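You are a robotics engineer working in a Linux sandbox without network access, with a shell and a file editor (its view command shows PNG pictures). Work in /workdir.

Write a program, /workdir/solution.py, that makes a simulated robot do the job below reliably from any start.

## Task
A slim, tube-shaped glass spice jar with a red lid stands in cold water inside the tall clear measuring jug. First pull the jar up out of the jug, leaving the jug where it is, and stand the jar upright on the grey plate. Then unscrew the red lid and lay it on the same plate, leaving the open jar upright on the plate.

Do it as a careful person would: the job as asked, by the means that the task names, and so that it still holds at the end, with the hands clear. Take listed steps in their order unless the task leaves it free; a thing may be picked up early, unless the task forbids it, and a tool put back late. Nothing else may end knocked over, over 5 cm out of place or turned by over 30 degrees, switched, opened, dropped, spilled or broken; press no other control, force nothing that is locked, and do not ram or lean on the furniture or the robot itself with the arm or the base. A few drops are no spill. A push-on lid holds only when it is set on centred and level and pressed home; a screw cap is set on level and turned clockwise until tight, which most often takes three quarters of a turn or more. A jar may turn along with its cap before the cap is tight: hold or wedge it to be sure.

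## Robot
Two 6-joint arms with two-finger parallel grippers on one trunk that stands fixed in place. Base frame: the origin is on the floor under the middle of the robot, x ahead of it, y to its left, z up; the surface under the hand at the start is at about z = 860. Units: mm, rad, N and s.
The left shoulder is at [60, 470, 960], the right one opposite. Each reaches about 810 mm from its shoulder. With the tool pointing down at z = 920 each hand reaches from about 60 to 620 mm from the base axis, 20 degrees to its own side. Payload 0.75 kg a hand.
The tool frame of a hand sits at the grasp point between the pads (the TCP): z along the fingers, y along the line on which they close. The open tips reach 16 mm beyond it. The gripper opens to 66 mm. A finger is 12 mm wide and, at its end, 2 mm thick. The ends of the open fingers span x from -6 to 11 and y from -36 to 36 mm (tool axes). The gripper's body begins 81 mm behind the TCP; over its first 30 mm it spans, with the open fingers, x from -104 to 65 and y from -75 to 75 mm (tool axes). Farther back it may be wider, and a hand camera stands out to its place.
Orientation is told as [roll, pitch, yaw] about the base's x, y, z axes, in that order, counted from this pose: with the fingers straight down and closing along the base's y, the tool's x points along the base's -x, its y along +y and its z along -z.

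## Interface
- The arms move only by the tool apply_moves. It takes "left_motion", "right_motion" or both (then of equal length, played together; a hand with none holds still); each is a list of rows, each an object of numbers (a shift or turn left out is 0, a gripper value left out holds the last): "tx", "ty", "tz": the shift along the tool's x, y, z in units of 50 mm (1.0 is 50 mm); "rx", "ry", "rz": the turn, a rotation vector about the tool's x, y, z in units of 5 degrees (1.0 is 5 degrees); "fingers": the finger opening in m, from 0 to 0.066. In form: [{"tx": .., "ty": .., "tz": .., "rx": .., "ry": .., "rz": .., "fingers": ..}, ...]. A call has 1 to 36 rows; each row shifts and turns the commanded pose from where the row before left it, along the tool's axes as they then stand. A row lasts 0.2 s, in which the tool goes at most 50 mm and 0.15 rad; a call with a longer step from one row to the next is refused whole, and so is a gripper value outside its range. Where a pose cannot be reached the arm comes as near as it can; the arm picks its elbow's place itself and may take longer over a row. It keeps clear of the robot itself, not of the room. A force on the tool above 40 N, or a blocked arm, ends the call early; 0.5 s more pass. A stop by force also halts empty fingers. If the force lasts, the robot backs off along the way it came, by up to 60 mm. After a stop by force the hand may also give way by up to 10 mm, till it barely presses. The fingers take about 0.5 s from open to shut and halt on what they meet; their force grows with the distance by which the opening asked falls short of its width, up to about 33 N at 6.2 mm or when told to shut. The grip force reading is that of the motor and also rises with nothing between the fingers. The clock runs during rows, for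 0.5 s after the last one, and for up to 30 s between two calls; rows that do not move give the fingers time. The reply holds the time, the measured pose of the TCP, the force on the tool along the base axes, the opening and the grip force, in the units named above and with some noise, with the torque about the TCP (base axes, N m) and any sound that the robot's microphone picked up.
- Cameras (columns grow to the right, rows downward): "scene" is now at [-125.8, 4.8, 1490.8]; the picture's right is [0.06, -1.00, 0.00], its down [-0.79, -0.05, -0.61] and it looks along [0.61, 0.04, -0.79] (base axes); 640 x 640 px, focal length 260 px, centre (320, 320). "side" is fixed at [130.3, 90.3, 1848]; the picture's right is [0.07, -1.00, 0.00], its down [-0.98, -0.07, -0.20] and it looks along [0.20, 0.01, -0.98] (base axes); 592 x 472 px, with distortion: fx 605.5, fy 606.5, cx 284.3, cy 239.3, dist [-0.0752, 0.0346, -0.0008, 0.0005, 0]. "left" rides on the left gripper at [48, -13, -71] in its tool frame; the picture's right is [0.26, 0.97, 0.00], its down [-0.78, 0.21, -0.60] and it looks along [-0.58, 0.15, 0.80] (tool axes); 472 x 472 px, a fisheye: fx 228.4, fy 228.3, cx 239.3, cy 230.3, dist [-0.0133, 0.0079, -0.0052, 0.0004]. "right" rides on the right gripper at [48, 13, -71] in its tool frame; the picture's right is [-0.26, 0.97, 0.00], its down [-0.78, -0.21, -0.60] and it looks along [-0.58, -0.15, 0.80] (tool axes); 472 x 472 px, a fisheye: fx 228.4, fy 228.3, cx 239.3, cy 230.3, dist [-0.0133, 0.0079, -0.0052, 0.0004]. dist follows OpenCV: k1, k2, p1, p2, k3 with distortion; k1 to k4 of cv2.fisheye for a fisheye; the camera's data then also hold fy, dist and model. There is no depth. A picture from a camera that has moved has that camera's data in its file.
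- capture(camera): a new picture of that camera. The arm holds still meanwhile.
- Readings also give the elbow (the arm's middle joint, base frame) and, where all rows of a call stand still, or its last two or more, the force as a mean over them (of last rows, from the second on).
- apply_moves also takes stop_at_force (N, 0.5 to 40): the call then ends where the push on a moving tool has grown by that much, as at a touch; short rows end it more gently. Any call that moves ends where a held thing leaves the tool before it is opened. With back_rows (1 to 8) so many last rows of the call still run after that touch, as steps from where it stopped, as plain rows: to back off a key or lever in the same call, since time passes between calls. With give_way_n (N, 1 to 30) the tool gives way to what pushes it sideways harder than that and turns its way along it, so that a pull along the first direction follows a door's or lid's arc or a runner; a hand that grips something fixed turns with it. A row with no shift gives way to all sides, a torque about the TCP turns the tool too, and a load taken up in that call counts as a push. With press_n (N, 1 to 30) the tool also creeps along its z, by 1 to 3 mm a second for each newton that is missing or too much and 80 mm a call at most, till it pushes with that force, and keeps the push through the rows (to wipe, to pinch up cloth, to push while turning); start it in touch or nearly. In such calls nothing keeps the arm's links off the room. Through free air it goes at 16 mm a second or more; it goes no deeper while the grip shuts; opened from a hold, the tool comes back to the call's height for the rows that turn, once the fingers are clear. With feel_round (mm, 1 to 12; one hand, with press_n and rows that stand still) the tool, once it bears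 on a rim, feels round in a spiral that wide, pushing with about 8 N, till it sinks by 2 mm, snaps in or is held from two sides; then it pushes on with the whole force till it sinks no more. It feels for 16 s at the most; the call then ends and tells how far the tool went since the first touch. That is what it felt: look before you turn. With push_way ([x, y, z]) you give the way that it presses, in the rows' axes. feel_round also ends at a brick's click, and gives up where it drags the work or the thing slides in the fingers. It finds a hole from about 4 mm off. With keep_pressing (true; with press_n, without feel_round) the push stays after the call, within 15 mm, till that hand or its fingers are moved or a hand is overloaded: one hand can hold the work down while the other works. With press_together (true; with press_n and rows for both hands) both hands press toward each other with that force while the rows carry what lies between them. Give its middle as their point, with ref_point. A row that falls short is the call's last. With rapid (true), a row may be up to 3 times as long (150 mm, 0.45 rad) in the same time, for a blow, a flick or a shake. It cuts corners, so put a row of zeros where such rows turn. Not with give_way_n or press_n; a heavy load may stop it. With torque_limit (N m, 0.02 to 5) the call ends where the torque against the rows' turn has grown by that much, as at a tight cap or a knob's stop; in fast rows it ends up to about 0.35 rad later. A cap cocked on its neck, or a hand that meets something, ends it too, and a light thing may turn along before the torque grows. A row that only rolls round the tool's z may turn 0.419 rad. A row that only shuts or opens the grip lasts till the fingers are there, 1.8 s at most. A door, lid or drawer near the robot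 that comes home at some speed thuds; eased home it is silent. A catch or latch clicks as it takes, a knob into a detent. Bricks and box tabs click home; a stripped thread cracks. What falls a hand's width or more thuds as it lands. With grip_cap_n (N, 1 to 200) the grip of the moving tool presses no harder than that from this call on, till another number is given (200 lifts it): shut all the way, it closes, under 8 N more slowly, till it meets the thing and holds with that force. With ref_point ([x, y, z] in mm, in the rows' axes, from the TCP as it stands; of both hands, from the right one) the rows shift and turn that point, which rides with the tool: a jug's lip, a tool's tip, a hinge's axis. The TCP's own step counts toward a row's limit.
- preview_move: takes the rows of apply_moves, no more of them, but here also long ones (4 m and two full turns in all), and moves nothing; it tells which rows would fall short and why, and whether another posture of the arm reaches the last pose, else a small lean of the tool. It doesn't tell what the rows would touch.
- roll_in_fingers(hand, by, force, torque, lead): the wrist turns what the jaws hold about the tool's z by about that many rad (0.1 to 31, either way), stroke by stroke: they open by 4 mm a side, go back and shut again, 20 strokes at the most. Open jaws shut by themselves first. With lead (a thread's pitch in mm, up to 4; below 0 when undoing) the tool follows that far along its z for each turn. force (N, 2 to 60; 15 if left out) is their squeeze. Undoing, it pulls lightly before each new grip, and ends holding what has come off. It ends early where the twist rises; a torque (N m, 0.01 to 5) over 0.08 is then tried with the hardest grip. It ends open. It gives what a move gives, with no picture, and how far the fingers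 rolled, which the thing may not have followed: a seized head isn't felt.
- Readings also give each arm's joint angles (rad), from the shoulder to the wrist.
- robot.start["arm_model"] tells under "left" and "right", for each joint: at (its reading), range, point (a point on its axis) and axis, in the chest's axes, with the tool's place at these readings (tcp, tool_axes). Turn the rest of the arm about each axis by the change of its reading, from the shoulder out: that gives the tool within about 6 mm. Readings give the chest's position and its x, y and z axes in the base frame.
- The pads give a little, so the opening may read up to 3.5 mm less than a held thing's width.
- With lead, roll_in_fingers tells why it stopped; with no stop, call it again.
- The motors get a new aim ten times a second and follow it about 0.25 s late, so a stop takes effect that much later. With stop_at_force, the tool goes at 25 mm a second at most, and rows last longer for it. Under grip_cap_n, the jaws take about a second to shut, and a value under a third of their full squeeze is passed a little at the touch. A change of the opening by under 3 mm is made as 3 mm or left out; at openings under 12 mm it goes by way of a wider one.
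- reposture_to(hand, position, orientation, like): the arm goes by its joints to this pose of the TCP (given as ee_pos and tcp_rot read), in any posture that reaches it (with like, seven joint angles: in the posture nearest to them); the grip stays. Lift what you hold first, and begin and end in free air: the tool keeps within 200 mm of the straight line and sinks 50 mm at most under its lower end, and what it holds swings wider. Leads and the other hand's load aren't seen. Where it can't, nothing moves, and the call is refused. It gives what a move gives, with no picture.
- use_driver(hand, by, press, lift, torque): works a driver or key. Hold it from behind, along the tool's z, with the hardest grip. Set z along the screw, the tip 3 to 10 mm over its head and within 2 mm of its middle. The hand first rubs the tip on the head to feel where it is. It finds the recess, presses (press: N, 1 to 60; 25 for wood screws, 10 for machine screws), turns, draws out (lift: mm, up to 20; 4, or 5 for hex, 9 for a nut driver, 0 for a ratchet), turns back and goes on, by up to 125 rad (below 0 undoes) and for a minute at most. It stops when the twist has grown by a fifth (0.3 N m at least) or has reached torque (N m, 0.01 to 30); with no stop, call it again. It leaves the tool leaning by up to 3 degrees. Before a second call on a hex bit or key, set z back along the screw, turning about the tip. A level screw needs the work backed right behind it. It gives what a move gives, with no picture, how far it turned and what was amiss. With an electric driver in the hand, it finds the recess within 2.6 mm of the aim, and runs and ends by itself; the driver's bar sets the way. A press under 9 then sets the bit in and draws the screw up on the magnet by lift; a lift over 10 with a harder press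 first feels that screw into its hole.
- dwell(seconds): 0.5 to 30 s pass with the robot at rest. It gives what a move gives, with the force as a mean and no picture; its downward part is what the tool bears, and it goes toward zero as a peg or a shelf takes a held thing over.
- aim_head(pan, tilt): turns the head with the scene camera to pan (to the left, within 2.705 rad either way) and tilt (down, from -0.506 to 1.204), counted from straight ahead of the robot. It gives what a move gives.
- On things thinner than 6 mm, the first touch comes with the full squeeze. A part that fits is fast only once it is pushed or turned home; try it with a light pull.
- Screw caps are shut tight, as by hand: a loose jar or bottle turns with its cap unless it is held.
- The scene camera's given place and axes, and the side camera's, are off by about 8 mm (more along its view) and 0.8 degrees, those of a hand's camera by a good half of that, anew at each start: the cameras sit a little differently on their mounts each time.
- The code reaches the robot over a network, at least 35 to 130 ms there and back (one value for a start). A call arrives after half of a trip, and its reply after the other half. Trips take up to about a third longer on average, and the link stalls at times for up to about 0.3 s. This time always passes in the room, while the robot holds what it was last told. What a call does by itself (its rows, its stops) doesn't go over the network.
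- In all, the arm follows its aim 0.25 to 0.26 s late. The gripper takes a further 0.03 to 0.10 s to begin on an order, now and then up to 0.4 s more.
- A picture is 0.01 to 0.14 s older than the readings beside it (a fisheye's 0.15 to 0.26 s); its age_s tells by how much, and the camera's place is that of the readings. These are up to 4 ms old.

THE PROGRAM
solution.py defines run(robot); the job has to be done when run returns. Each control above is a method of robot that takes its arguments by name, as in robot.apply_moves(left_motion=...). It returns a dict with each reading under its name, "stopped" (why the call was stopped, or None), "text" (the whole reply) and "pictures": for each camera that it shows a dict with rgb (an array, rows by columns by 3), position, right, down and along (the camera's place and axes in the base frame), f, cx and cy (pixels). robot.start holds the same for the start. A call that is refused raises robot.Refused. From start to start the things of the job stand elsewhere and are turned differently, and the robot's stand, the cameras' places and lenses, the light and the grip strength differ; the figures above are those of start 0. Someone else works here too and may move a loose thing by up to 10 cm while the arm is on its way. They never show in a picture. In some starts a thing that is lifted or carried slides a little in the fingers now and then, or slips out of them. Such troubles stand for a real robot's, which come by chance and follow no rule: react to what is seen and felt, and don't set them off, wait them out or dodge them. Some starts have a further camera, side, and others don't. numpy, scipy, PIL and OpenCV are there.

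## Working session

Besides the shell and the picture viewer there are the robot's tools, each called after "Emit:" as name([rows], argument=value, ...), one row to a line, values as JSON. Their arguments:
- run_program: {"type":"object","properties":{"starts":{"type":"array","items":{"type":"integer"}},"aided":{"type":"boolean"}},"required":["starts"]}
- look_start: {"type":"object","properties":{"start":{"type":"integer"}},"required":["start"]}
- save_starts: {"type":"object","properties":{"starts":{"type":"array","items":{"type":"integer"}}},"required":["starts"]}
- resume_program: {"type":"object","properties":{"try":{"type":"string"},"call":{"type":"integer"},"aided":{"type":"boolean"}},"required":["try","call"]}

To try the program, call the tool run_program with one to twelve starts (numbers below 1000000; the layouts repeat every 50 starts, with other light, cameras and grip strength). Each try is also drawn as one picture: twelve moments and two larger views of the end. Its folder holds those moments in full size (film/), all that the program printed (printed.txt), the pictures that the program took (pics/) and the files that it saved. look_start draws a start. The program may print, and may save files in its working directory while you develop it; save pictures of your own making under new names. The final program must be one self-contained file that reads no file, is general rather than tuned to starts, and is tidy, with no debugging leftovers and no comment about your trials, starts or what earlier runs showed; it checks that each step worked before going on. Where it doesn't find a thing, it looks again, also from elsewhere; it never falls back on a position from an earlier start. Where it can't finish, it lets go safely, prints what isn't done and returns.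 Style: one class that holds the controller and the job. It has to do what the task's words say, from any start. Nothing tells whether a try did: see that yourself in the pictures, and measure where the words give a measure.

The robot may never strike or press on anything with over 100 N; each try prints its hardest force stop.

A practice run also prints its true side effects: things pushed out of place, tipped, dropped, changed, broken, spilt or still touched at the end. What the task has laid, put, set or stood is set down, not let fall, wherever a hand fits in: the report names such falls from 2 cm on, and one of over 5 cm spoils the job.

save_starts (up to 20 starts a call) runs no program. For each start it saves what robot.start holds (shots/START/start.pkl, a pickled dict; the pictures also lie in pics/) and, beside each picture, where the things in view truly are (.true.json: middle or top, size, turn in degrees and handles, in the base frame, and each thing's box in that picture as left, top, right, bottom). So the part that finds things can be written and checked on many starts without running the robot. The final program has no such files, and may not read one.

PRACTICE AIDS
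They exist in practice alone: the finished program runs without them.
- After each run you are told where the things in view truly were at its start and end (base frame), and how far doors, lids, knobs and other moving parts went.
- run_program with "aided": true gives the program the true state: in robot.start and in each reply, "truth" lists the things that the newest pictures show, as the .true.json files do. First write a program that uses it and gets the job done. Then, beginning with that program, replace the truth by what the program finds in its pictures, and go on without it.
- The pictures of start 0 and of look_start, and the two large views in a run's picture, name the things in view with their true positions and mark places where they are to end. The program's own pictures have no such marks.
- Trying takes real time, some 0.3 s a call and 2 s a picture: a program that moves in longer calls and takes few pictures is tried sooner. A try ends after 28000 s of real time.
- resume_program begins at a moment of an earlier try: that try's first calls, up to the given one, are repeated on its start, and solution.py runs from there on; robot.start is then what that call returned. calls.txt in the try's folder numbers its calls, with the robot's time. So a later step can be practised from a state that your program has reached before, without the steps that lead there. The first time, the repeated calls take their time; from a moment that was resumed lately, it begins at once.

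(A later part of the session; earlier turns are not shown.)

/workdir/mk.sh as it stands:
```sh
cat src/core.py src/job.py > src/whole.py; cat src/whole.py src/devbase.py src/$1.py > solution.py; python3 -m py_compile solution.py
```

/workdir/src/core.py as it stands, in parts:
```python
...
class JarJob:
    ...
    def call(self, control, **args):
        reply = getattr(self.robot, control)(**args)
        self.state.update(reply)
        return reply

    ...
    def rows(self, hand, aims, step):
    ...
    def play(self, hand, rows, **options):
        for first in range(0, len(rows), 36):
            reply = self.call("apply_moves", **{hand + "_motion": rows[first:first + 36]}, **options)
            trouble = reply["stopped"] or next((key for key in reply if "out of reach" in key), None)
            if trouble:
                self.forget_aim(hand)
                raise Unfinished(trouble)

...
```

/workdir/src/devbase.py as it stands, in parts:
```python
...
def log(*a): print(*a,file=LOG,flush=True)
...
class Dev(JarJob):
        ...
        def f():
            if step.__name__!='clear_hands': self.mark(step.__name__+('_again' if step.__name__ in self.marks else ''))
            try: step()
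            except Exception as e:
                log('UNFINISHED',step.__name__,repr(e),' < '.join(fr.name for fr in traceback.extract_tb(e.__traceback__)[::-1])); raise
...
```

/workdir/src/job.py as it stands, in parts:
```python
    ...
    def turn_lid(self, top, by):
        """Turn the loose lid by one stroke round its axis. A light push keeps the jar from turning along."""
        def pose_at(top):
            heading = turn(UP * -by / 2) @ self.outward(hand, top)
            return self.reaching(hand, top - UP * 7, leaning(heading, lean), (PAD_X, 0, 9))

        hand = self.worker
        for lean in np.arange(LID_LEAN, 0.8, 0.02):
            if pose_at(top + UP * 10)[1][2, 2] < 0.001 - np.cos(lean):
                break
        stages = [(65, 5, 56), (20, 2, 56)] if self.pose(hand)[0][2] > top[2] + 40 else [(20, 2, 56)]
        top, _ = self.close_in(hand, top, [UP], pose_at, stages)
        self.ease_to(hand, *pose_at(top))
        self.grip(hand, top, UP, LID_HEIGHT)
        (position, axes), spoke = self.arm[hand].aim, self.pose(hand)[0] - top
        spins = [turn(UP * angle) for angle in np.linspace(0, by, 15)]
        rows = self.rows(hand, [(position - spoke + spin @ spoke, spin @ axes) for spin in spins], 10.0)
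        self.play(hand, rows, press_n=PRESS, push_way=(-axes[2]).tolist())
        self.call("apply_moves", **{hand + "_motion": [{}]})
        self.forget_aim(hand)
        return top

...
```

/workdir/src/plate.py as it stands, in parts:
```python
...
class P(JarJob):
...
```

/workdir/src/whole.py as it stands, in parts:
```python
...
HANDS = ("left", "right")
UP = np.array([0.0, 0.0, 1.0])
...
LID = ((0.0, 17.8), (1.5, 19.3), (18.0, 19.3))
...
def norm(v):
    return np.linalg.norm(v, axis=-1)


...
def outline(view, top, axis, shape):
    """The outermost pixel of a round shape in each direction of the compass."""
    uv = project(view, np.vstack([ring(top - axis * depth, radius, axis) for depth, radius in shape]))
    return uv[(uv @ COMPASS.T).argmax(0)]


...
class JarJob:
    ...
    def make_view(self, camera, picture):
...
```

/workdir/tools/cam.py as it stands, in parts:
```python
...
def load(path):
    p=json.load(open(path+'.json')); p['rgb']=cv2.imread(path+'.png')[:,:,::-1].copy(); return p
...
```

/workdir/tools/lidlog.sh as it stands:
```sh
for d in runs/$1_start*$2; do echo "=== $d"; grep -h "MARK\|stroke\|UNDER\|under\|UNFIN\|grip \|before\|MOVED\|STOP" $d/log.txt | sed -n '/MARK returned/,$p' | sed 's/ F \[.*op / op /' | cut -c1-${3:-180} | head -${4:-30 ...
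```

```bash
cd /workdir && sed -n '/MARK ret/,$p' runs/051_start100017/log.txt | grep -v "red \|settle\|look #\|plate " | cut -c1-700
```

```text
== MARK returned call 151 t 232.9
   ease r [466.4   2.3 974. ] [-0.8 -0.8 -4.9] lead [ 1.9 -2.9  6. ]
   grip right 246.2 [465.8   1.4 968.8] z [ 34.3   5.  -45.6] F [-2.2, -3.7, 0.4] T [0.27, 0.05, 0.05] op 37.3 32.5 rel 200 lid [471   1 963] t1 y7 | jar [471   1 916] t1 y167
PRE every row is in reach
{'right_motion': [{'tx': 0.0, 'ty': 0.0, 'tz': 0.0, 'rx': 0.0, 'ry': 0.0, 'rz': 0.0}, {'tx': -0.001574032225187868, 'ty': -0.006674051273891389, 'tz': 0.0012030888313576376, 'rx': -0.7074916656656258, 'ry': 0.004364015685635546, 'rz': -0.9014205668751236}, {'tx': -0.0015740322251884514, 'ty': -0.006674051273891543, 'tz': 0.0012030888313580967, 'rx': -0.7074916656656276, 'ry': 0.0043640156856378145, 'rz': -0.9014205668751227}, {'tx': -0.0015740322251885219, 'ty': -0.006674051273891608, 'tz': 0.001203088831358151, 'rx': -0.707491665665627, 'ry': 0.004364015685636617, 'rz': -0.9014205668751231}, {'tx': -0.0015740322251874333, 'ty': -0.006674051273891012, 'tz': 0.0012030888313572991, 'rx': -0.70
   stroke right 250.6 [475.2  -1.6 970.6] z [  1.5  36.3 -44.3] F [-16.8, -14.1, 9.2] T [-0.02, -0.41, -0.27] op 37.3 32.4 rel 261 lid [474   3 964] t1 y87 | jar [473   3 916] t1 y-174
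[{}] every row is in reach
[{'tz': -0.2}] every row is in reach
[{'tz': -0.6}] every row is in reach
[{'tz': 0.4}] every row is in reach
[{'rz': 1}] every row is in reach
[{'rz': -1}] every row is in reach
[{'rx': 1}] every row is in reach
[{'rx': -1}] every row is in reach
[{'ry': 1}] every row is in reach
[{'ry': -1}] every row is in reach
```

```bash
cd /workdir && grep -n -B2 -A1 "KEY" runs/049_start100017/log.txt | cut -c1-150; grep -c KEY runs/051_start100017/log.txt
```

```text
40-   stroke right 259.2 [473.9  -0.4 975.5] z [  1.9  36.7 -44. ] F [-12.8, -15.1, 10.8] T [-0.08, -0.42, -0.27] op 37.5 32.8 rel 267 lid [473   2 96
41-   before right 259.2 [473.9  -0.4 975.5] z [  1.9  36.7 -44. ] F [-12.8, -15.1, 10.8] T [-0.08, -0.42, -0.27] op 37.5 32.8 rel 267 lid [473   2 96
42:   KEY right hand out of reach, approached as far as the arm can row 1 (row 1: the arm can't take that pose from this posture; short by 0.0 mm and 
43-UNFINISHED unscrew Unfinished('right hand out of reach, approached as far as the arm can') play < play < fingers < let_go < let_go < unscrew < f
--
60-   stroke right 292.6 [472.5   2.9 975.3] z [  3.5  37.6 -43.1] F [-13.7, -11.7, 10.6] T [0.04, -0.25, -0.26] op 37.7 32.4 rel 325 lid [472   6 964
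61-   before right 292.6 [472.5   2.9 975.3] z [  3.5  37.6 -43.1] F [-13.7, -11.7, 10.6] T [0.04, -0.25, -0.26] op 37.7 32.4 rel 325 lid [472   6 964
62:   KEY right hand out of reach, approached as far as the arm can row 1 (row 1: the arm can't take that pose from this posture; short by 0.0 mm and 
63-UNFINISHED unscrew Unfinished('right hand out of reach, approached as far as the arm can') play < play < fingers < let_go < let_go < unscrew < f
0
```

```bash
cd /workdir && python3 - <<'E'
j=open('src/job.py').read(); c=open('src/core.py').read()
j=j.replace('''        self.call("apply_moves", **{hand + "_motion": [{}]})\n''','')
c=c.replace('''            trouble = reply["stopped"] or next((key for key in reply if "out of reach" in key), None)
''','''            trouble = reply["stopped"] or "tx" in rows[0] and next((key for key in reply if "out of reach" in key), None)
''')
open('src/job.py','w').write(j); open('src/core.py','w').write(c)
E
sh mk.sh exp19
```

```text
(no output)
```

Emit:
resume_program(try="047_start100017", call=113, aided=true)

```text
start 100017: the program ran to its end; ended at 343 s after 106 calls; force stops 0; side effects: none; picture: runs/052_start100017/film.png
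truly, at the start (base frame, mm): saffron jar middle [490.0, 250.0, 914.0], turned -90.0 degrees; side plate middle [457.0, -13.0, 870.0], turned -44.0 degrees; lid middle [490.0, 250.0, 958.0], turned -90.0 degrees; measuring jug middle [505.0, 250.0, 932.0], turned 0.0 degrees; dish of chopped pistachios middle [700.0, 300.0, 875.0], turned -90.0 degrees; pestle middle [680.0, 550.0, 879.0], turned -82.0 degrees
truly, at the end (base frame, mm): saffron jar middle [477.0, 7.0, 916.0], turned -125.0 degrees; side plate middle [456.0, -14.0, 870.0], turned -44.0 degrees; measuring jug middle [505.0, 250.0, 932.0], turned 0.0 degrees; lid middle [432.0, -50.0, 875.0], turned -153.0 degrees
truly, parts that move: utensil drawer slides from 0 (shut) to 340 (open) mm: 0 at the start, 0 to 0 on the way, 0 at the end
```

Emit:
resume_program(try="047_start100002", call=137, aided=true)

```text
start 100002: the program ran to its end; ended at 416 s after 113 calls; force stops 0; side effects: none; picture: runs/053_start100002/film.png
truly, at the start (base frame, mm): saffron jar middle [490.0, 214.0, 914.0], turned -90.0 degrees; side plate middle [459.0, 11.0, 870.0], turned 11.0 degrees; lid middle [490.0, 214.0, 958.0], turned -90.0 degrees; measuring jug middle [505.0, 214.0, 932.0], turned 0.0 degrees; linen drawer middle [563.0, -570.0, 742.0], slid to 0.0 (shut 0.0, open 340.0); spatula middle [730.0, -435.0, 864.0], turned -8.0 degrees; teaspoon middle [740.0, -495.0, 867.0], turned -5.0 degrees; nankhatai round middle [700.0, -755.0, 873.0], turned 10.0 degrees
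truly, at the end (base frame, mm): saffron jar middle [485.0, -15.0, 916.0], turned -114.0 degrees; side plate middle [459.0, 12.0, 870.0], turned 11.0 degrees; measuring jug middle [505.0, 214.0, 932.0], turned 0.0 degrees; lid middle [440.0, 37.0, 875.0], turned -150.0 degrees
truly, parts that move: linen drawer slides from 0 (shut) to 340 (open) mm: 0 at the start, 0 to 0 on the way, 0 at the end; utensil drawer slides from 0 (shut) to 340 (open) mm: 0 at the start, 0 to 0 on the way, 0 at the end
```

```bash
cd /workdir && sh tools/lidlog.sh 052; sh tools/lidlog.sh 053
```

```text
=== runs/052_start100017
== MARK returned call 153 t 237.1
   grip right 252.9 [468.4   1.1 973.6] z [ 34.7   5.2 -45.3] op 37.7 33.1 rel 201 lid [473   0 963] t1 y7 | jar [472   0 916] t1 y166
   stroke right 256.4 [474.7  -3.6 975.5] z [  2.2  36.6 -44.1] op 37.7 32.9 rel 267 lid [474   0 964] t1 y87 | jar [473  -1 916] t1 y-180
   before right 256.4 [474.7  -3.6 975.5] z [  2.2  36.6 -44.1] op 37.7 32.9 rel 267 lid [474   0 964] t1 y87 | jar [473  -1 916] t1 y-180
   grip right 269.1 [469.3  -0.  969.5] z [ 33.7   4.9 -46.1] op 37.4 32.5 rel 267 lid [473  -1 964] t0 y87 | jar [473  -1 916] t0 y-180
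   stroke right 272.7 [474.2  -1.  971.4] z [  3.5  35.8 -44.6] op 37.4 33.2 rel 336 lid [473   2 964] t2 y167 | jar [474   2 916] t1 y-169
   before right 272.7 [474.2  -1.  971.4] z [  3.5  35.8 -44.6] op 37.4 33.2 rel 336 lid [473   2 964] t2 y167 | jar [474   2 916] t1 y-169
   grip right 284.7 [471.2   2.4 972.9] z [ 33.6   4.9 -46.1] op 37.7 32.7 rel 335 lid [474   1 964] t1 y166 | jar [474   1 916] t0 y-169
   stroke right 288.3 [478.1   5.  974. ] z [  3.4  36.  -44.4] op 37.7 33.4 rel 11 lid [477   7 964] t3 y-114 | jar [478   7 916] t0 y-125
   under right 288.3 [478.1   5.  974. ] z [  3.4  36.  -44.4] op 37.7 33.4 rel 11 lid [477   7 964] t3 y-114 | jar [478   7 916] t0 y-125
     UNDER std 0.081
   under right 299.9 [ 439.5  -39.6 1028.8] z [  0.7  33.7 -46.4] op 37.7 33.0 rel 12 lid [ 439  -39 1018] t2 y-113 | jar [478   8 916] t0 y-125
     UNDER std 0.053 ncc 0.05
== MARK lay_lid call 188 t 299.9
   before right 327.2 [431.5 -51.2 885.4] z [ 23.1  25.3 -45.9] op 37.7 33.2 rel 331 lid [433 -49 875] t1 y-154 | jar [478   8 916] t0 y-125
== MARK leave_open_jar call 215 t 335.3
== MARK end call 219 t 342.6
=== runs/053_start100002
== MARK returned call 176 t 288.1
   grip left 309.1 [472.8  -2.7 968.2] z [  0.6 -36.  -44.6] op 37.8 32.5 rel 198 lid [473  -3 963] t0 y19 | jar [473  -3 916] t0 y-179
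   stroke left 312.7 [474.3  -7.3 971.4] z [ 37.2  -7.9 -42.8] op 37.8 33.4 rel 248 lid [478  -5 963] t1 y99 | jar [478  -5 916] t1 y-149
   before left 312.7 [474.3  -7.3 971.4] z [ 37.2  -7.9 -42.8] op 37.8 33.4 rel 248 lid [478  -5 963] t1 y99 | jar [478  -5 916] t1 y-149
   grip left 327.9 [478.4  -6.7 969.3] z [  1.1 -35.5 -44.9] op 37.8 32.6 rel 248 lid [479  -6 963] t0 y99 | jar [479  -6 916] t0 y-149
   stroke left 331.5 [480.8 -13.1 972.1] z [ 37.1  -7.9 -42.9] op 37.8 32.9 rel 306 lid [484 -10 964] t2 y178 | jar [483 -11 916] t1 y-128
   before left 331.5 [480.8 -13.1 972.1] z [ 37.1  -7.9 -42.9] op 37.8 32.9 rel 306 lid [484 -10 964] t2 y178 | jar [483 -11 916] t1 y-128
   grip left 355.2 [482.8 -13.7 970.5] z [  2.  -38.4 -42.4] op 37.8 33.2 rel 306 lid [483 -13 964] t1 y178 | jar [483 -12 916] t1 y-128
   stroke left 358.8 [482.4 -17.3 973. ] z [ 39.3  -7.6 -41. ] op 37.8 32.9 rel 13 lid [485 -14 964] t2 y-102 | jar [485 -15 916] t1 y-115
   under left 358.8 [482.4 -17.3 973. ] z [ 39.3  -7.6 -41. ] op 37.8 32.9 rel 13 lid [485 -14 964] t2 y-102 | jar [485 -15 916] t1 y-115
     UNDER std 0.073
   under left 370.7 [ 443.1   28.6 1026.8] z [ 37.2  -4.8 -43.3] op 37.8 32.9 rel 13 lid [ 445   32 1017] t2 y-101 | jar [485 -16 916] t0 y-114
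     UNDER std 0.031 ncc 0.20
== MARK lay_lid call 219 t 370.7
   before left 400.1 [438.3  33.1 885.1] z [ 26.3 -28.9 -41.9] op 37.1 33.0 rel 324 lid [441  36 876] t1 y-150 | jar [485 -16 916] t0 y-114
== MARK leave_open_jar call 246 t 408.1
== MARK end call 250 t 415.6
```

```bash
cd /workdir && cp src/core.py src/core_v10.py && cp src/job.py src/job_v10.py && sh mk.sh full
```

```text
(no output)
```

Emit:
run_program(starts=[110000,110101,110203,110304,110405,110506,110607,110708,110809,110910,111011,111139], aided=true)

```text
start 110000: the program ran to its end; ended at 324 s after 200 calls; force stops 0; side effects: none; picture: runs/054_start110000/film.png
truly, at the start (base frame, mm): saffron jar middle [381.0, 200.0, 914.0], turned -90.0 degrees; side plate middle [384.0, -5.0, 870.0], turned 97.0 degrees; lid middle [381.0, 200.0, 958.0], turned -90.0 degrees; measuring jug middle [396.0, 200.0, 932.0], turned 0.0 degrees; linen drawer middle [513.0, -520.0, 742.0], slid to 0.0 (shut 0.0, open 340.0); spatula middle [680.0, -385.0, 864.0], turned -8.0 degrees; pestle middle [571.0, 500.0, 879.0], turned -82.0 degrees; teaspoon middle [690.0, -445.0, 867.0], turned -5.0 degrees; dish of chopped pistachios middle [650.0, 300.0, 875.0], turned -90.0 degrees; nankhatai round middle [650.0, -705.0, 873.0], turned 10.0 degrees; utensil drawer middle [513.0, 160.0, 742.0], slid to 0.0 (shut 0.0, open 340.0)
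truly, at the end (base frame, mm): saffron jar middle [400.0, 25.0, 916.0], turned -58.0 degrees; side plate middle [384.0, -5.0, 870.0], turned 98.0 degrees; measuring jug middle [396.0, 200.0, 932.0], turned 0.0 degrees; pestle middle [571.0, 500.0, 879.0], turned -82.0 degrees; lid middle [346.0, -18.0, 875.0], turned -60.0 degrees
truly, parts that move: linen drawer slides from 0 (shut) to 340 (open) mm: 0 at the start, 0 to 0 on the way, 0 at the end; utensil drawer slides from 0 (shut) to 340 (open) mm: 0 at the start, 0 to 0 on the way, 0 at the end
Done: the open jar and its lid are on the plate.

start 110101: the program ran to its end; ended at 387 s after 245 calls; force stops 0; side effects: none; picture: runs/054_start110101/film.png
truly, at the start (base frame, mm): saffron jar middle [440.0, 190.0, 914.0], turned -90.0 degrees; side plate middle [394.0, -65.0, 870.0], turned 68.0 degrees; lid middle [440.0, 190.0, 958.0], turned -90.0 degrees; measuring jug middle [455.0, 190.0, 932.0], turned 0.0 degrees; pestle middle [630.0, 490.0, 879.0], turned -82.0 degrees; dish of chopped pistachios middle [650.0, 250.0, 875.0], turned -90.0 degrees; utensil drawer middle [513.0, 110.0, 742.0], slid to 0.0 (shut 0.0, open 340.0); ramekin of semolina middle [770.0, 260.0, 883.0], turned -90.0 degrees
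truly, at the end (base frame, mm): saffron jar middle [415.0, -43.0, 916.0], turned -137.0 degrees; side plate middle [394.0, -65.0, 870.0], turned 68.0 degrees; measuring jug middle [455.0, 190.0, 932.0], turned 0.0 degrees; lid middle [370.0, -90.0, 875.0], turned -122.0 degrees
truly, parts that move: utensil drawer slides from 0 (shut) to 340 (open) mm: 0 at the start, 0 to 0 on the way, 0 at the end
Trouble in loosen_lid: stopped in row 7 (right hand): the held thing left the tool; the commanded pose is now the measured one
Done: the open jar and its lid are on the plate.

start 110203: the program ran to its end; ended at 347 s after 215 calls; force stops 0; side effects: none; picture: runs/054_start110203/film.png
truly, at the start (base frame, mm): saffron jar middle [440.0, 66.0, 914.0], turned -90.0 degrees; side plate middle [437.0, -189.0, 870.0], turned 113.0 degrees; lid middle [440.0, 66.0, 958.0], turned -90.0 degrees; measuring jug middle [455.0, 66.0, 932.0], turned 0.0 degrees; dish of chopped pistachios middle [650.0, 200.0, 875.0], turned -90.0 degrees; utensil drawer middle [513.0, 60.0, 742.0], slid to 0.0 (shut 0.0, open 340.0); pestle middle [630.0, 366.0, 879.0], turned -82.0 degrees
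truly, at the end (base frame, mm): saffron jar middle [456.0, -174.0, 916.0], turned -145.0 degrees; side plate middle [435.0, -188.0, 870.0], turned 111.0 degrees; lid middle [399.0, -218.0, 875.0], turned -139.0 degrees; measuring jug middle [454.0, 66.0, 932.0], turned 0.0 degrees; pestle middle [630.0, 366.0, 879.0], turned -82.0 degrees
truly, parts that move: utensil drawer slides from 0 (shut) to 340 (open) mm: 0 at the start, 0 to 0 on the way, 0 at the end; linen drawer slides from 0 (shut) to 340 (open) mm: 0 at the start, 0 to 0 on the way, 0 at the end
Done: the open jar and its lid are on the plate.

start 110304: the program ran to its end; ended at 348 s after 219 calls; force stops 0; side effects: none; picture: runs/054_start110304/film.png
truly, at the start (base frame, mm): saffron jar middle [440.0, 104.0, 914.0], turned -90.0 degrees; side plate middle [408.0, -278.0, 870.0], turned -178.0 degrees; lid middle [440.0, 104.0, 958.0], turned -90.0 degrees; measuring jug middle [455.0, 104.0, 932.0], turned 0.0 degrees; utensil drawer middle [513.0, 110.0, 742.0], slid to 0.0 (shut 0.0, open 340.0)
truly, at the end (base frame, mm): saffron jar middle [435.0, -277.0, 916.0], turned -144.0 degrees; side plate middle [408.0, -281.0, 870.0], turned -176.0 degrees; lid middle [368.0, -299.0, 875.0], turned -156.0 degrees; measuring jug middle [455.0, 104.0, 932.0], turned 0.0 degrees; pestle middle [630.0, 404.0, 879.0], turned -82.0 degrees
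truly, parts that move: utensil drawer slides from 0 (shut) to 340 (open) mm: 0 at the start, 0 to 0 on the way, 0 at the end; linen drawer slides from 0 (shut) to 340 (open) mm: 0 at the start, 0 to 0 on the way, 0 at the end
Done: the open jar and its lid are on the plate.

start 110405: the program ran to its end; ended at 280 s after 178 calls; force stops 0; side effects: none; picture: runs/054_start110405/film.png
truly, at the start (base frame, mm): saffron jar middle [408.0, 100.0, 914.0], turned -90.0 degrees; side plate middle [427.0, -252.0, 870.0], turned 147.0 degrees; lid middle [408.0, 100.0, 958.0], turned -90.0 degrees; measuring jug middle [423.0, 100.0, 932.0], turned 0.0 degrees; utensil drawer middle [513.0, 60.0, 742.0], slid to 0.0 (shut 0.0, open 340.0)
truly, at the end (base frame, mm): saffron jar middle [408.0, 100.0, 914.0], turned -90.0 degrees; side plate middle [427.0, -252.0, 870.0], turned 147.0 degrees; lid middle [408.0, 100.0, 958.0], turned -90.0 degrees; measuring jug middle [423.0, 100.0, 932.0], turned 0.0 degrees; pestle middle [598.0, 400.0, 879.0], turned -82.0 degrees
truly, parts that move: utensil drawer slides from 0 (shut) to 340 (open) mm: 0 at the start, 0 to 0 on the way, 0 at the end
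Trouble in stand_jar: the jar is not seen in the jug
Trouble in stand_jar: the jar is not seen in the jug
Trouble in stand_jar: the jar is not seen in the jug
Trouble in stand_jar: the jar is not found
Trouble in stand_jar: the jar is not found
Trouble in stand_jar: the jar is not found
Not done: pull the jar out and stand it on the plate; loosen the lid; unscrew the lid; lay the lid on the plate; leave the open jar upright on the plate.

start 110506: the program ran to its end; ended at 410 s after 250 calls; force stops 0; side effects: none; picture: runs/054_start110506/film.png
truly, at the start (base frame, mm): saffron jar middle [490.0, 117.0, 914.0], turned -90.0 degrees; side plate middle [449.0, -134.0, 870.0], turned 14.0 degrees; lid middle [490.0, 117.0, 958.0], turned -90.0 degrees; measuring jug middle [505.0, 117.0, 932.0], turned 0.0 degrees
truly, at the end (base frame, mm): saffron jar middle [466.0, -111.0, 916.0], turned -3.0 degrees; side plate middle [451.0, -136.0, 870.0], turned 16.0 degrees; lid middle [410.0, -148.0, 875.0], turned -4.0 degrees; measuring jug middle [488.0, 129.0, 932.0], turned -1.0 degrees
truly, parts that move: utensil drawer slides from 0 (shut) to 340 (open) mm: 0 at the start, 0 to 0 on the way, 0 at the end
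Trouble in stand_jar: stopped in row 13 (left hand): the held thing left the tool; the commanded pose is now the measured one
Done: the open jar and its lid are on the plate.

start 110607: the program ran to its end; ended at 328 s after 207 calls; force stops 0; side effects: none; picture: runs/054_start110607/film.png
truly, at the start (base frame, mm): saffron jar middle [440.0, 187.0, 914.0], turned -90.0 degrees; side plate middle [422.0, -123.0, 870.0], turned 96.0 degrees; lid middle [440.0, 187.0, 958.0], turned -90.0 degrees; measuring jug middle [455.0, 187.0, 932.0], turned 0.0 degrees; dish of chopped pistachios middle [650.0, 250.0, 875.0], turned -90.0 degrees; utensil drawer middle [513.0, 110.0, 742.0], slid to 0.0 (shut 0.0, open 340.0); pestle middle [630.0, 487.0, 879.0], turned -82.0 degrees
truly, at the end (base frame, mm): saffron jar middle [440.0, -114.0, 916.0], turned -169.0 degrees; side plate middle [422.0, -123.0, 870.0], turned 96.0 degrees; measuring jug middle [455.0, 187.0, 932.0], turned 0.0 degrees; lid middle [390.0, -150.0, 875.0], turned -144.0 degrees
truly, parts that move: utensil drawer slides from 0 (shut) to 340 (open) mm: 0 at the start, 0 to 0 on the way, 0 at the end
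Done: the open jar and its lid are on the plate.

start 110708: the program ran to its end; ended at 329 s after 218 calls; force stops 0; side effects: none; picture: runs/054_start110708/film.png
truly, at the start (base frame, mm): saffron jar middle [440.0, 59.0, 914.0], turned -90.0 degrees; side plate middle [387.0, -175.0, 870.0], turned -114.0 degrees; lid middle [440.0, 59.0, 958.0], turned -90.0 degrees; measuring jug middle [455.0, 59.0, 932.0], turned 0.0 degrees; utensil drawer middle [513.0, 60.0, 742.0], slid to 0.0 (shut 0.0, open 340.0)
truly, at the end (base frame, mm): saffron jar middle [403.0, -169.0, 916.0], turned -144.0 degrees; side plate middle [384.0, -176.0, 870.0], turned -115.0 degrees; lid middle [362.0, -206.0, 875.0], turned -149.0 degrees; measuring jug middle [455.0, 59.0, 932.0], turned 0.0 degrees; pestle middle [630.0, 359.0, 879.0], turned -82.0 degrees
truly, parts that move: utensil drawer slides from 0 (shut) to 340 (open) mm: 0 at the start, 0 to 0 on the way, 0 at the end
Done: the open jar and its lid are on the plate.

start 110809: the program ran to its end; ended at 352 s after 218 calls; force stops 0; side effects: none; picture: runs/054_start110809/film.png
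truly, at the start (base frame, mm): saffron jar middle [396.0, 150.0, 914.0], turned -90.0 degrees; side plate middle [456.0, -32.0, 870.0], turned 178.0 degrees; lid middle [396.0, 150.0, 958.0], turned -90.0 degrees; measuring jug middle [411.0, 150.0, 932.0], turned 0.0 degrees; utensil drawer middle [513.0, 110.0, 742.0], slid to 0.0 (shut 0.0, open 340.0); dish of chopped pistachios middle [650.0, 250.0, 875.0], turned -90.0 degrees; pestle middle [586.0, 450.0, 879.0], turned -82.0 degrees
truly, at the end (base frame, mm): saffron jar middle [462.0, -14.0, 916.0], turned -146.0 degrees; side plate middle [455.0, -32.0, 870.0], turned 177.0 degrees; measuring jug middle [411.0, 150.0, 932.0], turned 0.0 degrees; lid middle [423.0, -68.0, 875.0], turned -143.0 degrees; pestle middle [586.0, 450.0, 879.0], turned -82.0 degrees
truly, parts that move: utensil drawer slides from 0 (shut) to 340 (open) mm: 0 at the start, 0 to 0 on the way, 0 at the end
Done: the open jar and its lid are on the plate.

start 110910: the program ran to its end; ended at 475 s after 316 calls; force stops 0; side effects: none; picture: runs/054_start110910/film.png
truly, at the start (base frame, mm): saffron jar middle [440.0, 191.0, 914.0], turned -90.0 degrees; side plate middle [407.0, -157.0, 870.0], turned 47.0 degrees; lid middle [440.0, 191.0, 958.0], turned -90.0 degrees; measuring jug middle [455.0, 191.0, 932.0], turned 0.0 degrees; utensil drawer middle [513.0, 110.0, 742.0], slid to 0.0 (shut 0.0, open 340.0)
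truly, at the end (base frame, mm): saffron jar middle [429.0, -142.0, 916.0], turned 10.0 degrees; side plate middle [405.0, -155.0, 870.0], turned 46.0 degrees; measuring jug middle [455.0, 191.0, 932.0], turned 0.0 degrees; lid middle [380.0, -188.0, 875.0], turned -11.0 degrees
truly, parts that move: utensil drawer slides from 0 (shut) to 340 (open) mm: 0 at the start, 0 to 0 on the way, 0 at the end; linen drawer slides from 0 (shut) to 340 (open) mm: 0 at the start, 0 to 0 on the way, 0 at the end
Trouble in loosen_lid: stopped in row 13 (right hand): the held thing left the tool; the commanded pose is now the measured one
Trouble in loosen_lid: the lid is not seen over the plate's floor
Trouble in loosen_lid: stopped in row 10 (right hand): the held thing left the tool; the commanded pose is now the measured one
Trouble in loosen_lid: stopped in row 10 (right hand): the held thing left the tool; the commanded pose is now the measured one
Done: the open jar and its lid are on the plate.

start 111011: the program ran to its end; ended at 320 s after 215 calls; force stops 0; side effects: none; picture: runs/054_start111011/film.png
truly, at the start (base frame, mm): saffron jar middle [440.0, 62.0, 914.0], turned -90.0 degrees; side plate middle [398.0, -212.0, 870.0], turned 110.0 degrees; lid middle [440.0, 62.0, 958.0], turned -90.0 degrees; measuring jug middle [455.0, 62.0, 932.0], turned 0.0 degrees; utensil drawer middle [513.0, 60.0, 742.0], slid to 0.0 (shut 0.0, open 340.0)
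truly, at the end (base frame, mm): saffron jar middle [410.0, -206.0, 916.0], turned -166.0 degrees; side plate middle [398.0, -213.0, 870.0], turned 112.0 degrees; lid middle [358.0, -244.0, 875.0], turned -144.0 degrees; measuring jug middle [455.0, 62.0, 932.0], turned 0.0 degrees; pestle middle [630.0, 362.0, 879.0], turned -82.0 degrees
truly, parts that move: utensil drawer slides from 0 (shut) to 340 (open) mm: 0 at the start, 0 to 0 on the way, 0 at the end; linen drawer slides from 0 (shut) to 340 (open) mm: 0 at the start, 0 to 0 on the way, 0 at the end
Done: the open jar and its lid are on the plate.

start 111139: the program ran to its end; ended at 395 s after 255 calls; force stops 0; side effects: none; picture: runs/054_start111139/film.png
truly, at the start (base frame, mm): saffron jar middle [440.0, 44.0, 914.0], turned -90.0 degrees; side plate middle [402.0, -346.0, 870.0], turned 10.0 degrees; lid middle [440.0, 44.0, 958.0], turned -90.0 degrees; measuring jug middle [455.0, 44.0, 932.0], turned 0.0 degrees; utensil drawer middle [513.0, 60.0, 742.0], slid to 0.0 (shut 0.0, open 340.0); dish of chopped pistachios middle [650.0, 200.0, 875.0], turned -90.0 degrees
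truly, at the end (base frame, mm): saffron jar middle [436.0, -357.0, 916.0], turned -118.0 degrees; side plate middle [401.0, -350.0, 870.0], turned 12.0 degrees; lid middle [380.0, -367.0, 875.0], turned -164.0 degrees; measuring jug middle [455.0, 44.0, 932.0], turned 0.0 degrees; pestle middle [630.0, 344.0, 879.0], turned -82.0 degrees
truly, parts that move: utensil drawer slides from 0 (shut) to 340 (open) mm: 0 at the start, 0 to 0 on the way, 0 at the end; linen drawer slides from 0 (shut) to 340 (open) mm: 0 at the start, 0 to 0 on the way, 0 at the end
Trouble in stand_jar: stopped in row 7 (left hand): the held thing left the tool; the commanded pose is now the measured one
Done: the open jar and its lid are on the plate.
```

```bash
cd /workdir && head -60 runs/054_start110405/log.txt | cut -c1-170; python3 - <<'E'
import cv2,glob,numpy as np
fs=sorted(glob.glob('/workdir/runs/054_start110405/pics/*.png'))
print([f.split('/')[-1] for f in fs[:30]])
L=[f for f in fs if 'left' in f][:5]+[f for f in fs if 'scene' in f][:1]
im=[cv2.resize(cv2.imread(f),(472,472)) for f in L]
cv2.imwrite('/workdir/out/m.png',np.vstack([np.hstack(im[:3]),np.hstack(im[3:6])]))
E
```

```text
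cal left True [ 51.4 -15.7 -72. ]
cal right True [ 47.2  12.4 -69.4]
   rise right 5.0 [ 318.7 -154.3 1071. ] z [ -0.4  -0.5 -57.3] F [-3.0, -2.9, -3.5] T [0.13, -0.22, 0.0] op 66.0 0.0 rel 0 lid [408 100 958] t0 y-90 | jar [408 100 914] t
== MARK stand_jar call 6 t 11.6
  look #0 scene rel 0 lid [408 100 958] t0 y-90 | jar [408 100 914] t0 y-90
     plate scene [ 445.4 -251.5  865.4] [0.93, 0.0, 0.0, 0.0] true [427.0, -252.0, 870.0]
  look #1 scene rel 0 lid [408 100 958] t0 y-90 | jar [408 100 914] t0 y-90
     red scene [427.6 101.4 969.3] [0. 0.] -> [442.7 104.3 952.2] [9.1 6.4] 1.00
     red scene [ 582.1 -171.7  970.7] [0. 0.] -> [ 588.  -172.7  965. ] [34.5 -3.8] 0.48
     red scene [ 628.  -269.   962.7] [0. 0.] -> [ 620.2 -264.4  963.7] [14.6 31.9] 0.35
     red scene [ 656.5 -309.   976.8] [0. 0.] -> [ 642.5 -301.5  971.9] [-19.1  28.3] 0.50
     red scene [427.6 101.4 969.3] [0. 0.] -> [425.4 100.2 969.1] [0. 0.] 1.00
   settle l [ 392.9  133.1 1077. ] [0.2 1.4 6. ] lead [-0.2 -1.4 -6. ]
  look #2 left rel 0 lid [408 100 958] t0 y-90 | jar [408 100 914] t0 y-90
     red left [403.4 113.3 965.4] [0. 0.] -> [411.3 104.8 940.1] [-15.1  19.3] 0.78
     red left [403.4 113.3 965.4] [0. 0.] -> [404.3 114.2 965.3] [-0. -0.] 0.30
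   settle l [ 406.8  111.7 1033.6] [ 1.  -0.6 -0.6] lead [-1.1 -0.9 -5.4]
  look #3 left rel 0 lid [408 100 958] t0 y-90 | jar [408 100 914] t0 y-90
     red left [406.  110.5 963.2] [0. 0.] -> [417.8  98.2 946.3] [ 13.8 -27.5] 0.93
     red left [406.  110.5 963.2] [0. 0.] -> [414.9 103.1 948.4] [0. 0.] 0.63
     water None
UNFINISHED stand_jar Unfinished('the jar is not seen in the jug') look_into_jug < pull_out < fetch_jar < stand_jar < f
   rise left 20.9 [ 407.8  111.4 1031.9] z [  3.5  -4.1 -57. ] F [-2.7, 3.3, 2.5] T [0.08, -0.05, 0.05] op 66.0 0.1 rel 0 lid [408 100 958] t0 y-90 | jar [408 100 914] t0
== MARK stand_jar_again call 18 t 28.2
  look #4 scene rel 0 lid [408 100 958] t0 y-90 | jar [408 100 914] t0 y-90
     plate scene [ 445.4 -251.4  865.4] [0.94, 0.0, 0.0, 0.0] true [427.0, -252.0, 870.0]
  look #5 scene rel 0 lid [408 100 958] t0 y-90 | jar [408 100 914] t0 y-90
     red scene [427.9 100.8 969.2] [0. 0.] -> [443.2 105.1 951.6] [9.6 9.4] 1.00
     red scene [ 511.8 -311.2  961.3] [0. 0.] -> [ 505.2 -306.3  962.7] [33.2  6.4] 0.63
     red scene [ 625.6 -296.3  977.1] [0. 0.] -> [ 619.8 -291.4  986.2] [-11.1  29.9] 0.58
     red scene [427.9 100.8 969.2] [0. 0.] -> [424.3  99.1 969. ] [0. 0.] 0.97
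   settle l [ 392.   132.1 1092.2] [-0.6  1.3 -0.1] lead [-0.6 -2.2 -5.3]
  look #6 left rel 0 lid [408 100 958] t0 y-90 | jar [408 100 914] t0 y-90
     red left [402.4 114.1 965.1] [0. 0.] -> [412.2 104.9 936.6] [-15.6  18.7] 0.72
     red left [402.4 114.1 965.1] [0. 0.] -> [404.3 114.7 964.9] [-0. -0.] 0.33
   settle l [ 406.8  112.1 1033.2] [ 1.  -1.4  0.5] lead [-1.6 -0.7 -5.7]
  look #7 left rel 0 lid [408 100 958] t0 y-90 | jar [408 100 914] t0 y-90
     red left [409.4 106.3 966.2] [0. 0.] -> [411.3 105.6 949.8] [-14.3   8.7] 0.80
     red left [409.4 106.3 966.2] [0. 0.] -> [415.9 102.2 944.9] [0. 0.] 0.62
     water None
UNFINISHED stand_jar Unfinished('the jar is not seen in the jug') look_into_jug < pull_out < fetch_jar < stand_jar < f
   rise left 37.4 [ 407.2  110.6 1032.7] z [  3.8  -3.9 -57. ] F [2.7, -1.2, 5.1] T [0.31, 0.15, 0.04] op 66.0 0.0 rel 0 lid [408 100 958] t0 y-90 | jar [408 100 914] t0 
== MARK stand_jar_again call 30 t 44.9
  look #8 scene rel 0 lid [408 100 958] t0 y-90 | jar [408 100 914] t0 y-90
     plate scene [ 445.  -251.4  865.7] [0.91, 0.0, 0.0, 0.0] true [427.0, -252.0, 870.0]
  look #9 scene rel 0 lid [408 100 958] t0 y-90 | jar [408 100 914] t0 y-90
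     red scene [427.9 100.7 969.2] [0. 0.] -> [443.9 104.8 951. ] [9.3 7.9] 1.00
     red scene [ 633.6 -267.7  957.2] [0. 0.] -> [ 628.5 -266.2  946.1] [26.2 -4.7] 0.60
     red scene [427.9 100.7 969.2] [0. 0.] -> [425.9 100.3 969. ] [0. 0.] 1.00
   settle l [ 393.2  133.4 1107.4] [-0.8  1.7  0.5] lead [-0.8 -2.5 -6.2]
  look #10 left rel 0 lid [408 100 958] t0 y-90 | jar [408 100 914] t0 y-90
     red left [402.8 115.3 965.4] [0. 0.] -> [413.1 103.9 933.6] [-6.9 11.5] 0.75
  look #11 side rel 0 lid [408 100 958] t0 y-90 | jar [408 100 914] t0 y-90
     red side [415.1  98.6 967. ] [0. 0.] -> [410.7  95.4 962.8] [3.6 4.8] 1.00
     red side [678.5 -95.6 967.5] [0. 0.] -> [ 677.9 -101.2  972.8] [-9.7 11.3] 0.40
     red side [415.1  98.6 967. ] [0. 0.] -> [415.3  98.6 967.1] [0. 0.] 1.00
   settle l [ 387.4  127.8 1107.4] [-0.2 -0.8 -1. ] lead [-0.5 -1.7 -5.2]
  look #12 left rel 0 lid [408 100 958] t0 y-90 | jar [408 100 914] t0 y-90
     red left [402.5 115.  965.5] [0. 0.] -> [412.1 105.7 937.8] [-11.5  11.6] 0.77
     red left [402.5 115.  965.5] [0. 0.] -> [403.3 115.7 965.4] [-0. -0.] 0.28
['000_left.png', '000_right.png', '000_scene.png', '000_side.png', '009_scene.png', '010_scene.png', '012_left.png', '015_left.png', '023_scene.png', '024_scene.png', '026_left.png', '029_left.png', '037_scene.png', '038_scene.png', '040_left.png', '043_side.png', '045_left.png', '048_left.png', '056_scene.png', '057_scene.png', '059_left.png', '062_side.png', '064_left.png', '069_left.png', '074_right.png', '079_left.png', '085_right.png', '089_left.png', '094_left.png', '099_right.png']
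```

View /workdir/out/m.png

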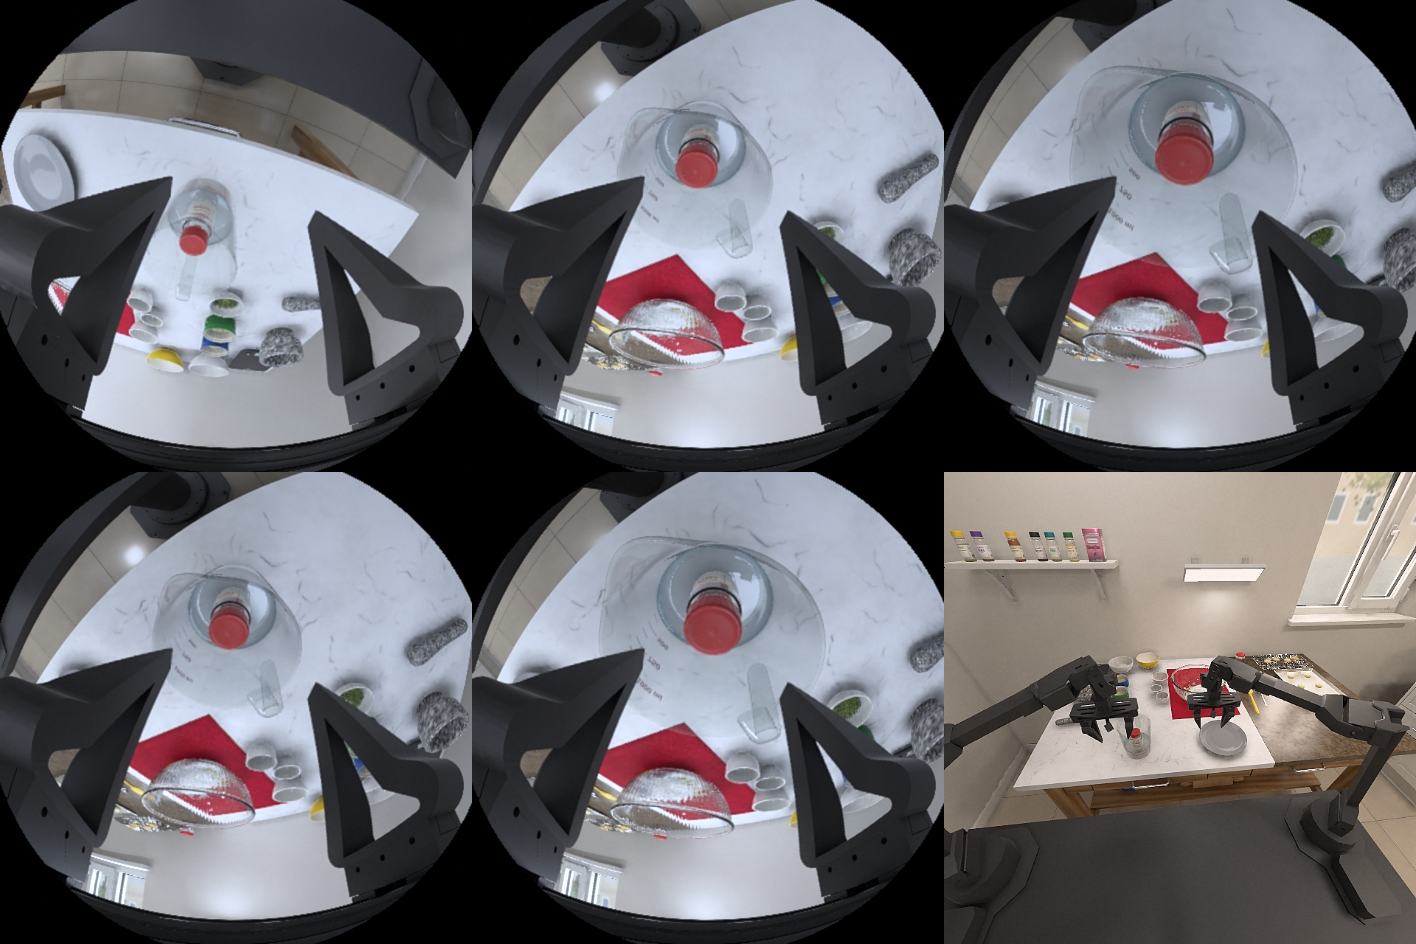

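```bash
cd /workdir && cat > /tmp/wb.py <<'E'
import cv2,glob,numpy as np
def red(rgb):
    r,g,b=np.moveaxis(cv2.GaussianBlur(rgb,(0,0),0.8),-1,0)
    return np.maximum(r-g-np.maximum(g-b,0)-8*np.maximum(b-g,0),0)/(r+40)
def cast(rgb):
    p=rgb.reshape(-1,3)[::7]; m=p.max(1); ok=(p.min(1)>90)&(m<250)&(np.ptp(p,axis=1)<0.3*m)
    p=p[ok]; p=p[p[:,1]>=np.percentile(p[:,1],50)]
    return np.median(p/p[:,1:2],0)
f='runs/054_start110405/pics/015_left.png'
rgb=cv2.imread(f)[...,::-1].astype(np.float32)
print('cast',cast(rgb),'lid top',rgb[155:170,230:250].mean((0,1)),'lid side',rgb[128:134,230:250].mean((0,1)),'mat',rgb[275:290,170:200].mean((0,1)))
a=red(rgb); b=red((rgb/cast(rgb)).astype(np.float32))
cv2.imwrite('out/m.png',np.hstack([rgb[...,::-1],np.dstack([a*400]*3),np.dstack([b*400]*3)]).clip(0,255).astype(np.uint8))
C={}
for f in glob.glob('runs/0[345]*/pics/000_*.png')+glob.glob('shots/*/pics/*.png'):
    C.setdefault(f.split('_')[-1][:-4],[]).append(cast(cv2.imread(f)[...,::-1].astype(np.float32)))
for k,v in C.items(): v=np.array(v); print(k,len(v),'r',np.percentile(v[:,0],[0,5,50,95,100]).round(3),'b',np.percentile(v[:,2],[0,5,50,95,100]).round(3))
E
python3 /tmp/wb.py
```

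```text
cast [0.9532164 1.        1.0893855] lid top [133.72333  59.01     63.57   ] lid side [101.88333   52.641666  56.533333] mat [129.55779   28.062222  46.082222]
scene 204 r [0.914 0.961 1.029 1.072 1.152] b [0.886 0.908 0.952 0.995 1.025]
left 204 r [0.949 0.978 1.014 1.061 1.088] b [0.899 0.932 0.981 1.012 1.097]
right 204 r [0.9   0.968 1.015 1.06  1.123] b [0.919 0.94  0.983 1.01  1.04 ]
side 204 r [0.933 0.971 1.013 1.062 1.107] b [0.872 0.926 0.981 1.02  1.058]
```

View /workdir/out/m.png

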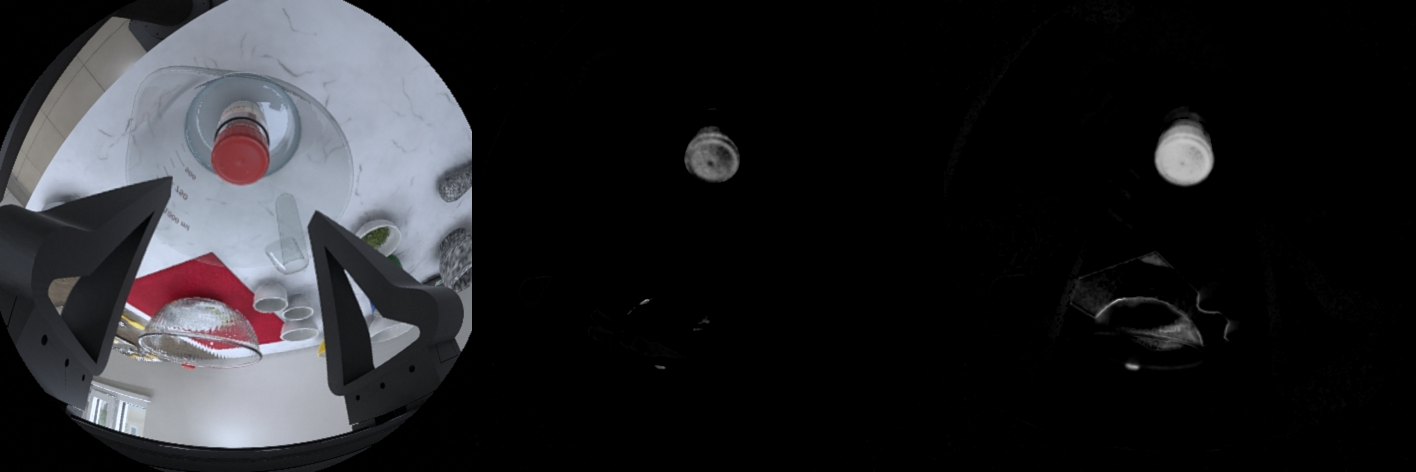

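```bash
cd /workdir && cat > tools/t_wb.py <<'E'
import sys,glob,re,pickle,cv2,json,numpy as np
sys.path.insert(0,'src'); from whole import *
from types import SimpleNamespace as NS
from multiprocessing import Pool
def red(rgb):
    r,g,b=np.moveaxis(rgb,-1,0)
    return np.maximum(r-g-np.maximum(g-b,0)-8*np.maximum(b-g,0),0)/(r+40)
def cast(rgb,q=50):
    p=rgb.reshape(-1,3)[::7]; m=p.max(1); p=p[(p.min(1)>90)&(m<250)&(np.ptp(p,axis=1)<0.3*m)]
    p=p[p[:,1]>=np.percentile(p[:,1],q)]
    return np.median(p/p[:,1:2],0)
def one(d):
    out=[]
    try: L=open(d+'/log.txt').read().split('\n'); rec=pickle.load(open(d+'/log.pkl','rb'))
    except Exception: return out
    fs=[f for f in sorted(glob.glob(d+'/pics/*.png')) if not f.split('/')[-1].startswith('000')]
    if len(fs)!=len(rec): return out
    first={f.split('_')[-1][:-4]:cast(cv2.imread(f)[...,::-1].astype(np.float32)) for f in glob.glob(d+'/pics/000_*.png')}
    best={}
    for l in L:
        m=re.match(r'  look #(\d+)',l)
        if m: last=int(m.group(1))
        m=re.match(r'     red \w+ .* -> \[(.*?)\] \[(.*?)\] (\S+)',l)
        if m and float(m.group(3))>0.75 and np.abs(np.array(m.group(2).split(),float)).max()<6:
            t=np.array(m.group(1).split(),float)
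            if norm(t-rec[last]['T']['lid']['centre'])<40: best[last]=t
    for i,top in best.items():
        r=rec[i]; j=JarJob.__new__(JarJob); j.state=r['state']; j.arm={h:NS(**a) for h,a in pickle.loads(r['arm']).items()}
        p=json.load(open(fs[i][:-4]+'.json')); p['rgb']=cv2.imread(fs[i])[...,::-1]
        if 'f' not in p: p['f']=p['fx']
        v=j.make_view(r['camera'],p); raw=cv2.GaussianBlur(p['rgb'].astype(np.float32),(0,0),0.8)
        m=np.zeros(raw.shape[:2],np.uint8); cv2.fillConvexPoly(m,outline(v,top,UP,LID).round().astype(np.int32),1)
        big=cv2.dilate(m,np.ones((61,61),np.uint8))>0; m=(cv2.erode(m,np.ones((3,3),np.uint8))>0)&(v.hidden==0)
        mat=~big&(raw[...,0]-raw[...,1]>60)&(raw[...,2]>raw[...,1]-3)
        if m.sum()<20: continue
        row=[]
        for c in (np.ones(3),first[r['camera']]/[1.015,1,0.98],cast(raw)/[1.015,1,0.98],cast(raw,75)/[1.015,1,0.98]):
            R=red(raw/c); row+=[np.percentile(R[m],20),np.median(R[m]),np.median(R[mat]) if mat.sum()>200 else np.nan]
        out.append((d,i,r['camera'] in HANDS,row))
    return out
if __name__=='__main__':
    ds=[d for n in sys.argv[1:] for d in sorted(glob.glob(f'runs/{n}_start*'))]
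    with Pool(6) as P: R=sum(P.map(one,ds),[])
    pickle.dump(R,open('out/wb.pkl','wb'))
    for hand in (True,False):
        A=np.array([r[3] for r in R if r[2]==hand]); print('hand' if hand else 'fixed',len(A))
        for k,n in enumerate(('raw','first','each50','each75')):
            print(' ',n,'p20',np.percentile(A[:,3*k],[0,0.5,2,10,50]).round(2),'med',np.percentile(A[:,3*k+1],[0,0.5,2,10,50]).round(2),'mat',np.nanpercentile(A[:,3*k+2],[50,90,98,100]).round(2))
E
nproc; time python3 tools/t_wb.py 037 038 040 041 054
```

```text
2
hand 1211
  raw p20 [0.   0.   0.   0.05 0.38] med [0.   0.02 0.04 0.31 0.43] mat [0.08 0.27 0.38 0.46]
  first p20 [0.   0.   0.   0.05 0.39] med [0.02 0.03 0.05 0.32 0.44] mat [0.07 0.27 0.34 0.39]
  each50 p20 [0.   0.   0.01 0.06 0.39] med [0.03 0.04 0.05 0.32 0.44] mat [0.08 0.25 0.3  0.35]
  each75 p20 [0.   0.   0.   0.06 0.39] med [0.02 0.04 0.05 0.32 0.44] mat [0.09 0.26 0.31 0.36]
fixed 76
  raw p20 [0.16 0.16 0.18 0.23 0.31] med [0.22 0.24 0.26 0.31 0.43] mat [0.09 0.23 0.31 0.36]
  first p20 [0.14 0.16 0.18 0.23 0.32] med [0.24 0.26 0.28 0.31 0.43] mat [0.   0.08 0.14 0.16]
  each50 p20 [0.15 0.17 0.19 0.23 0.32] med [0.25 0.26 0.28 0.31 0.43] mat [0.   0.09 0.15 0.17]
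  each75 p20 [0.17 0.18 0.2  0.23 0.32] med [0.25 0.26 0.28 0.31 0.43] mat [0.06 0.13 0.23 0.23]
real	0m28.748s
user	0m53.375s
sys	0m1.388s
```

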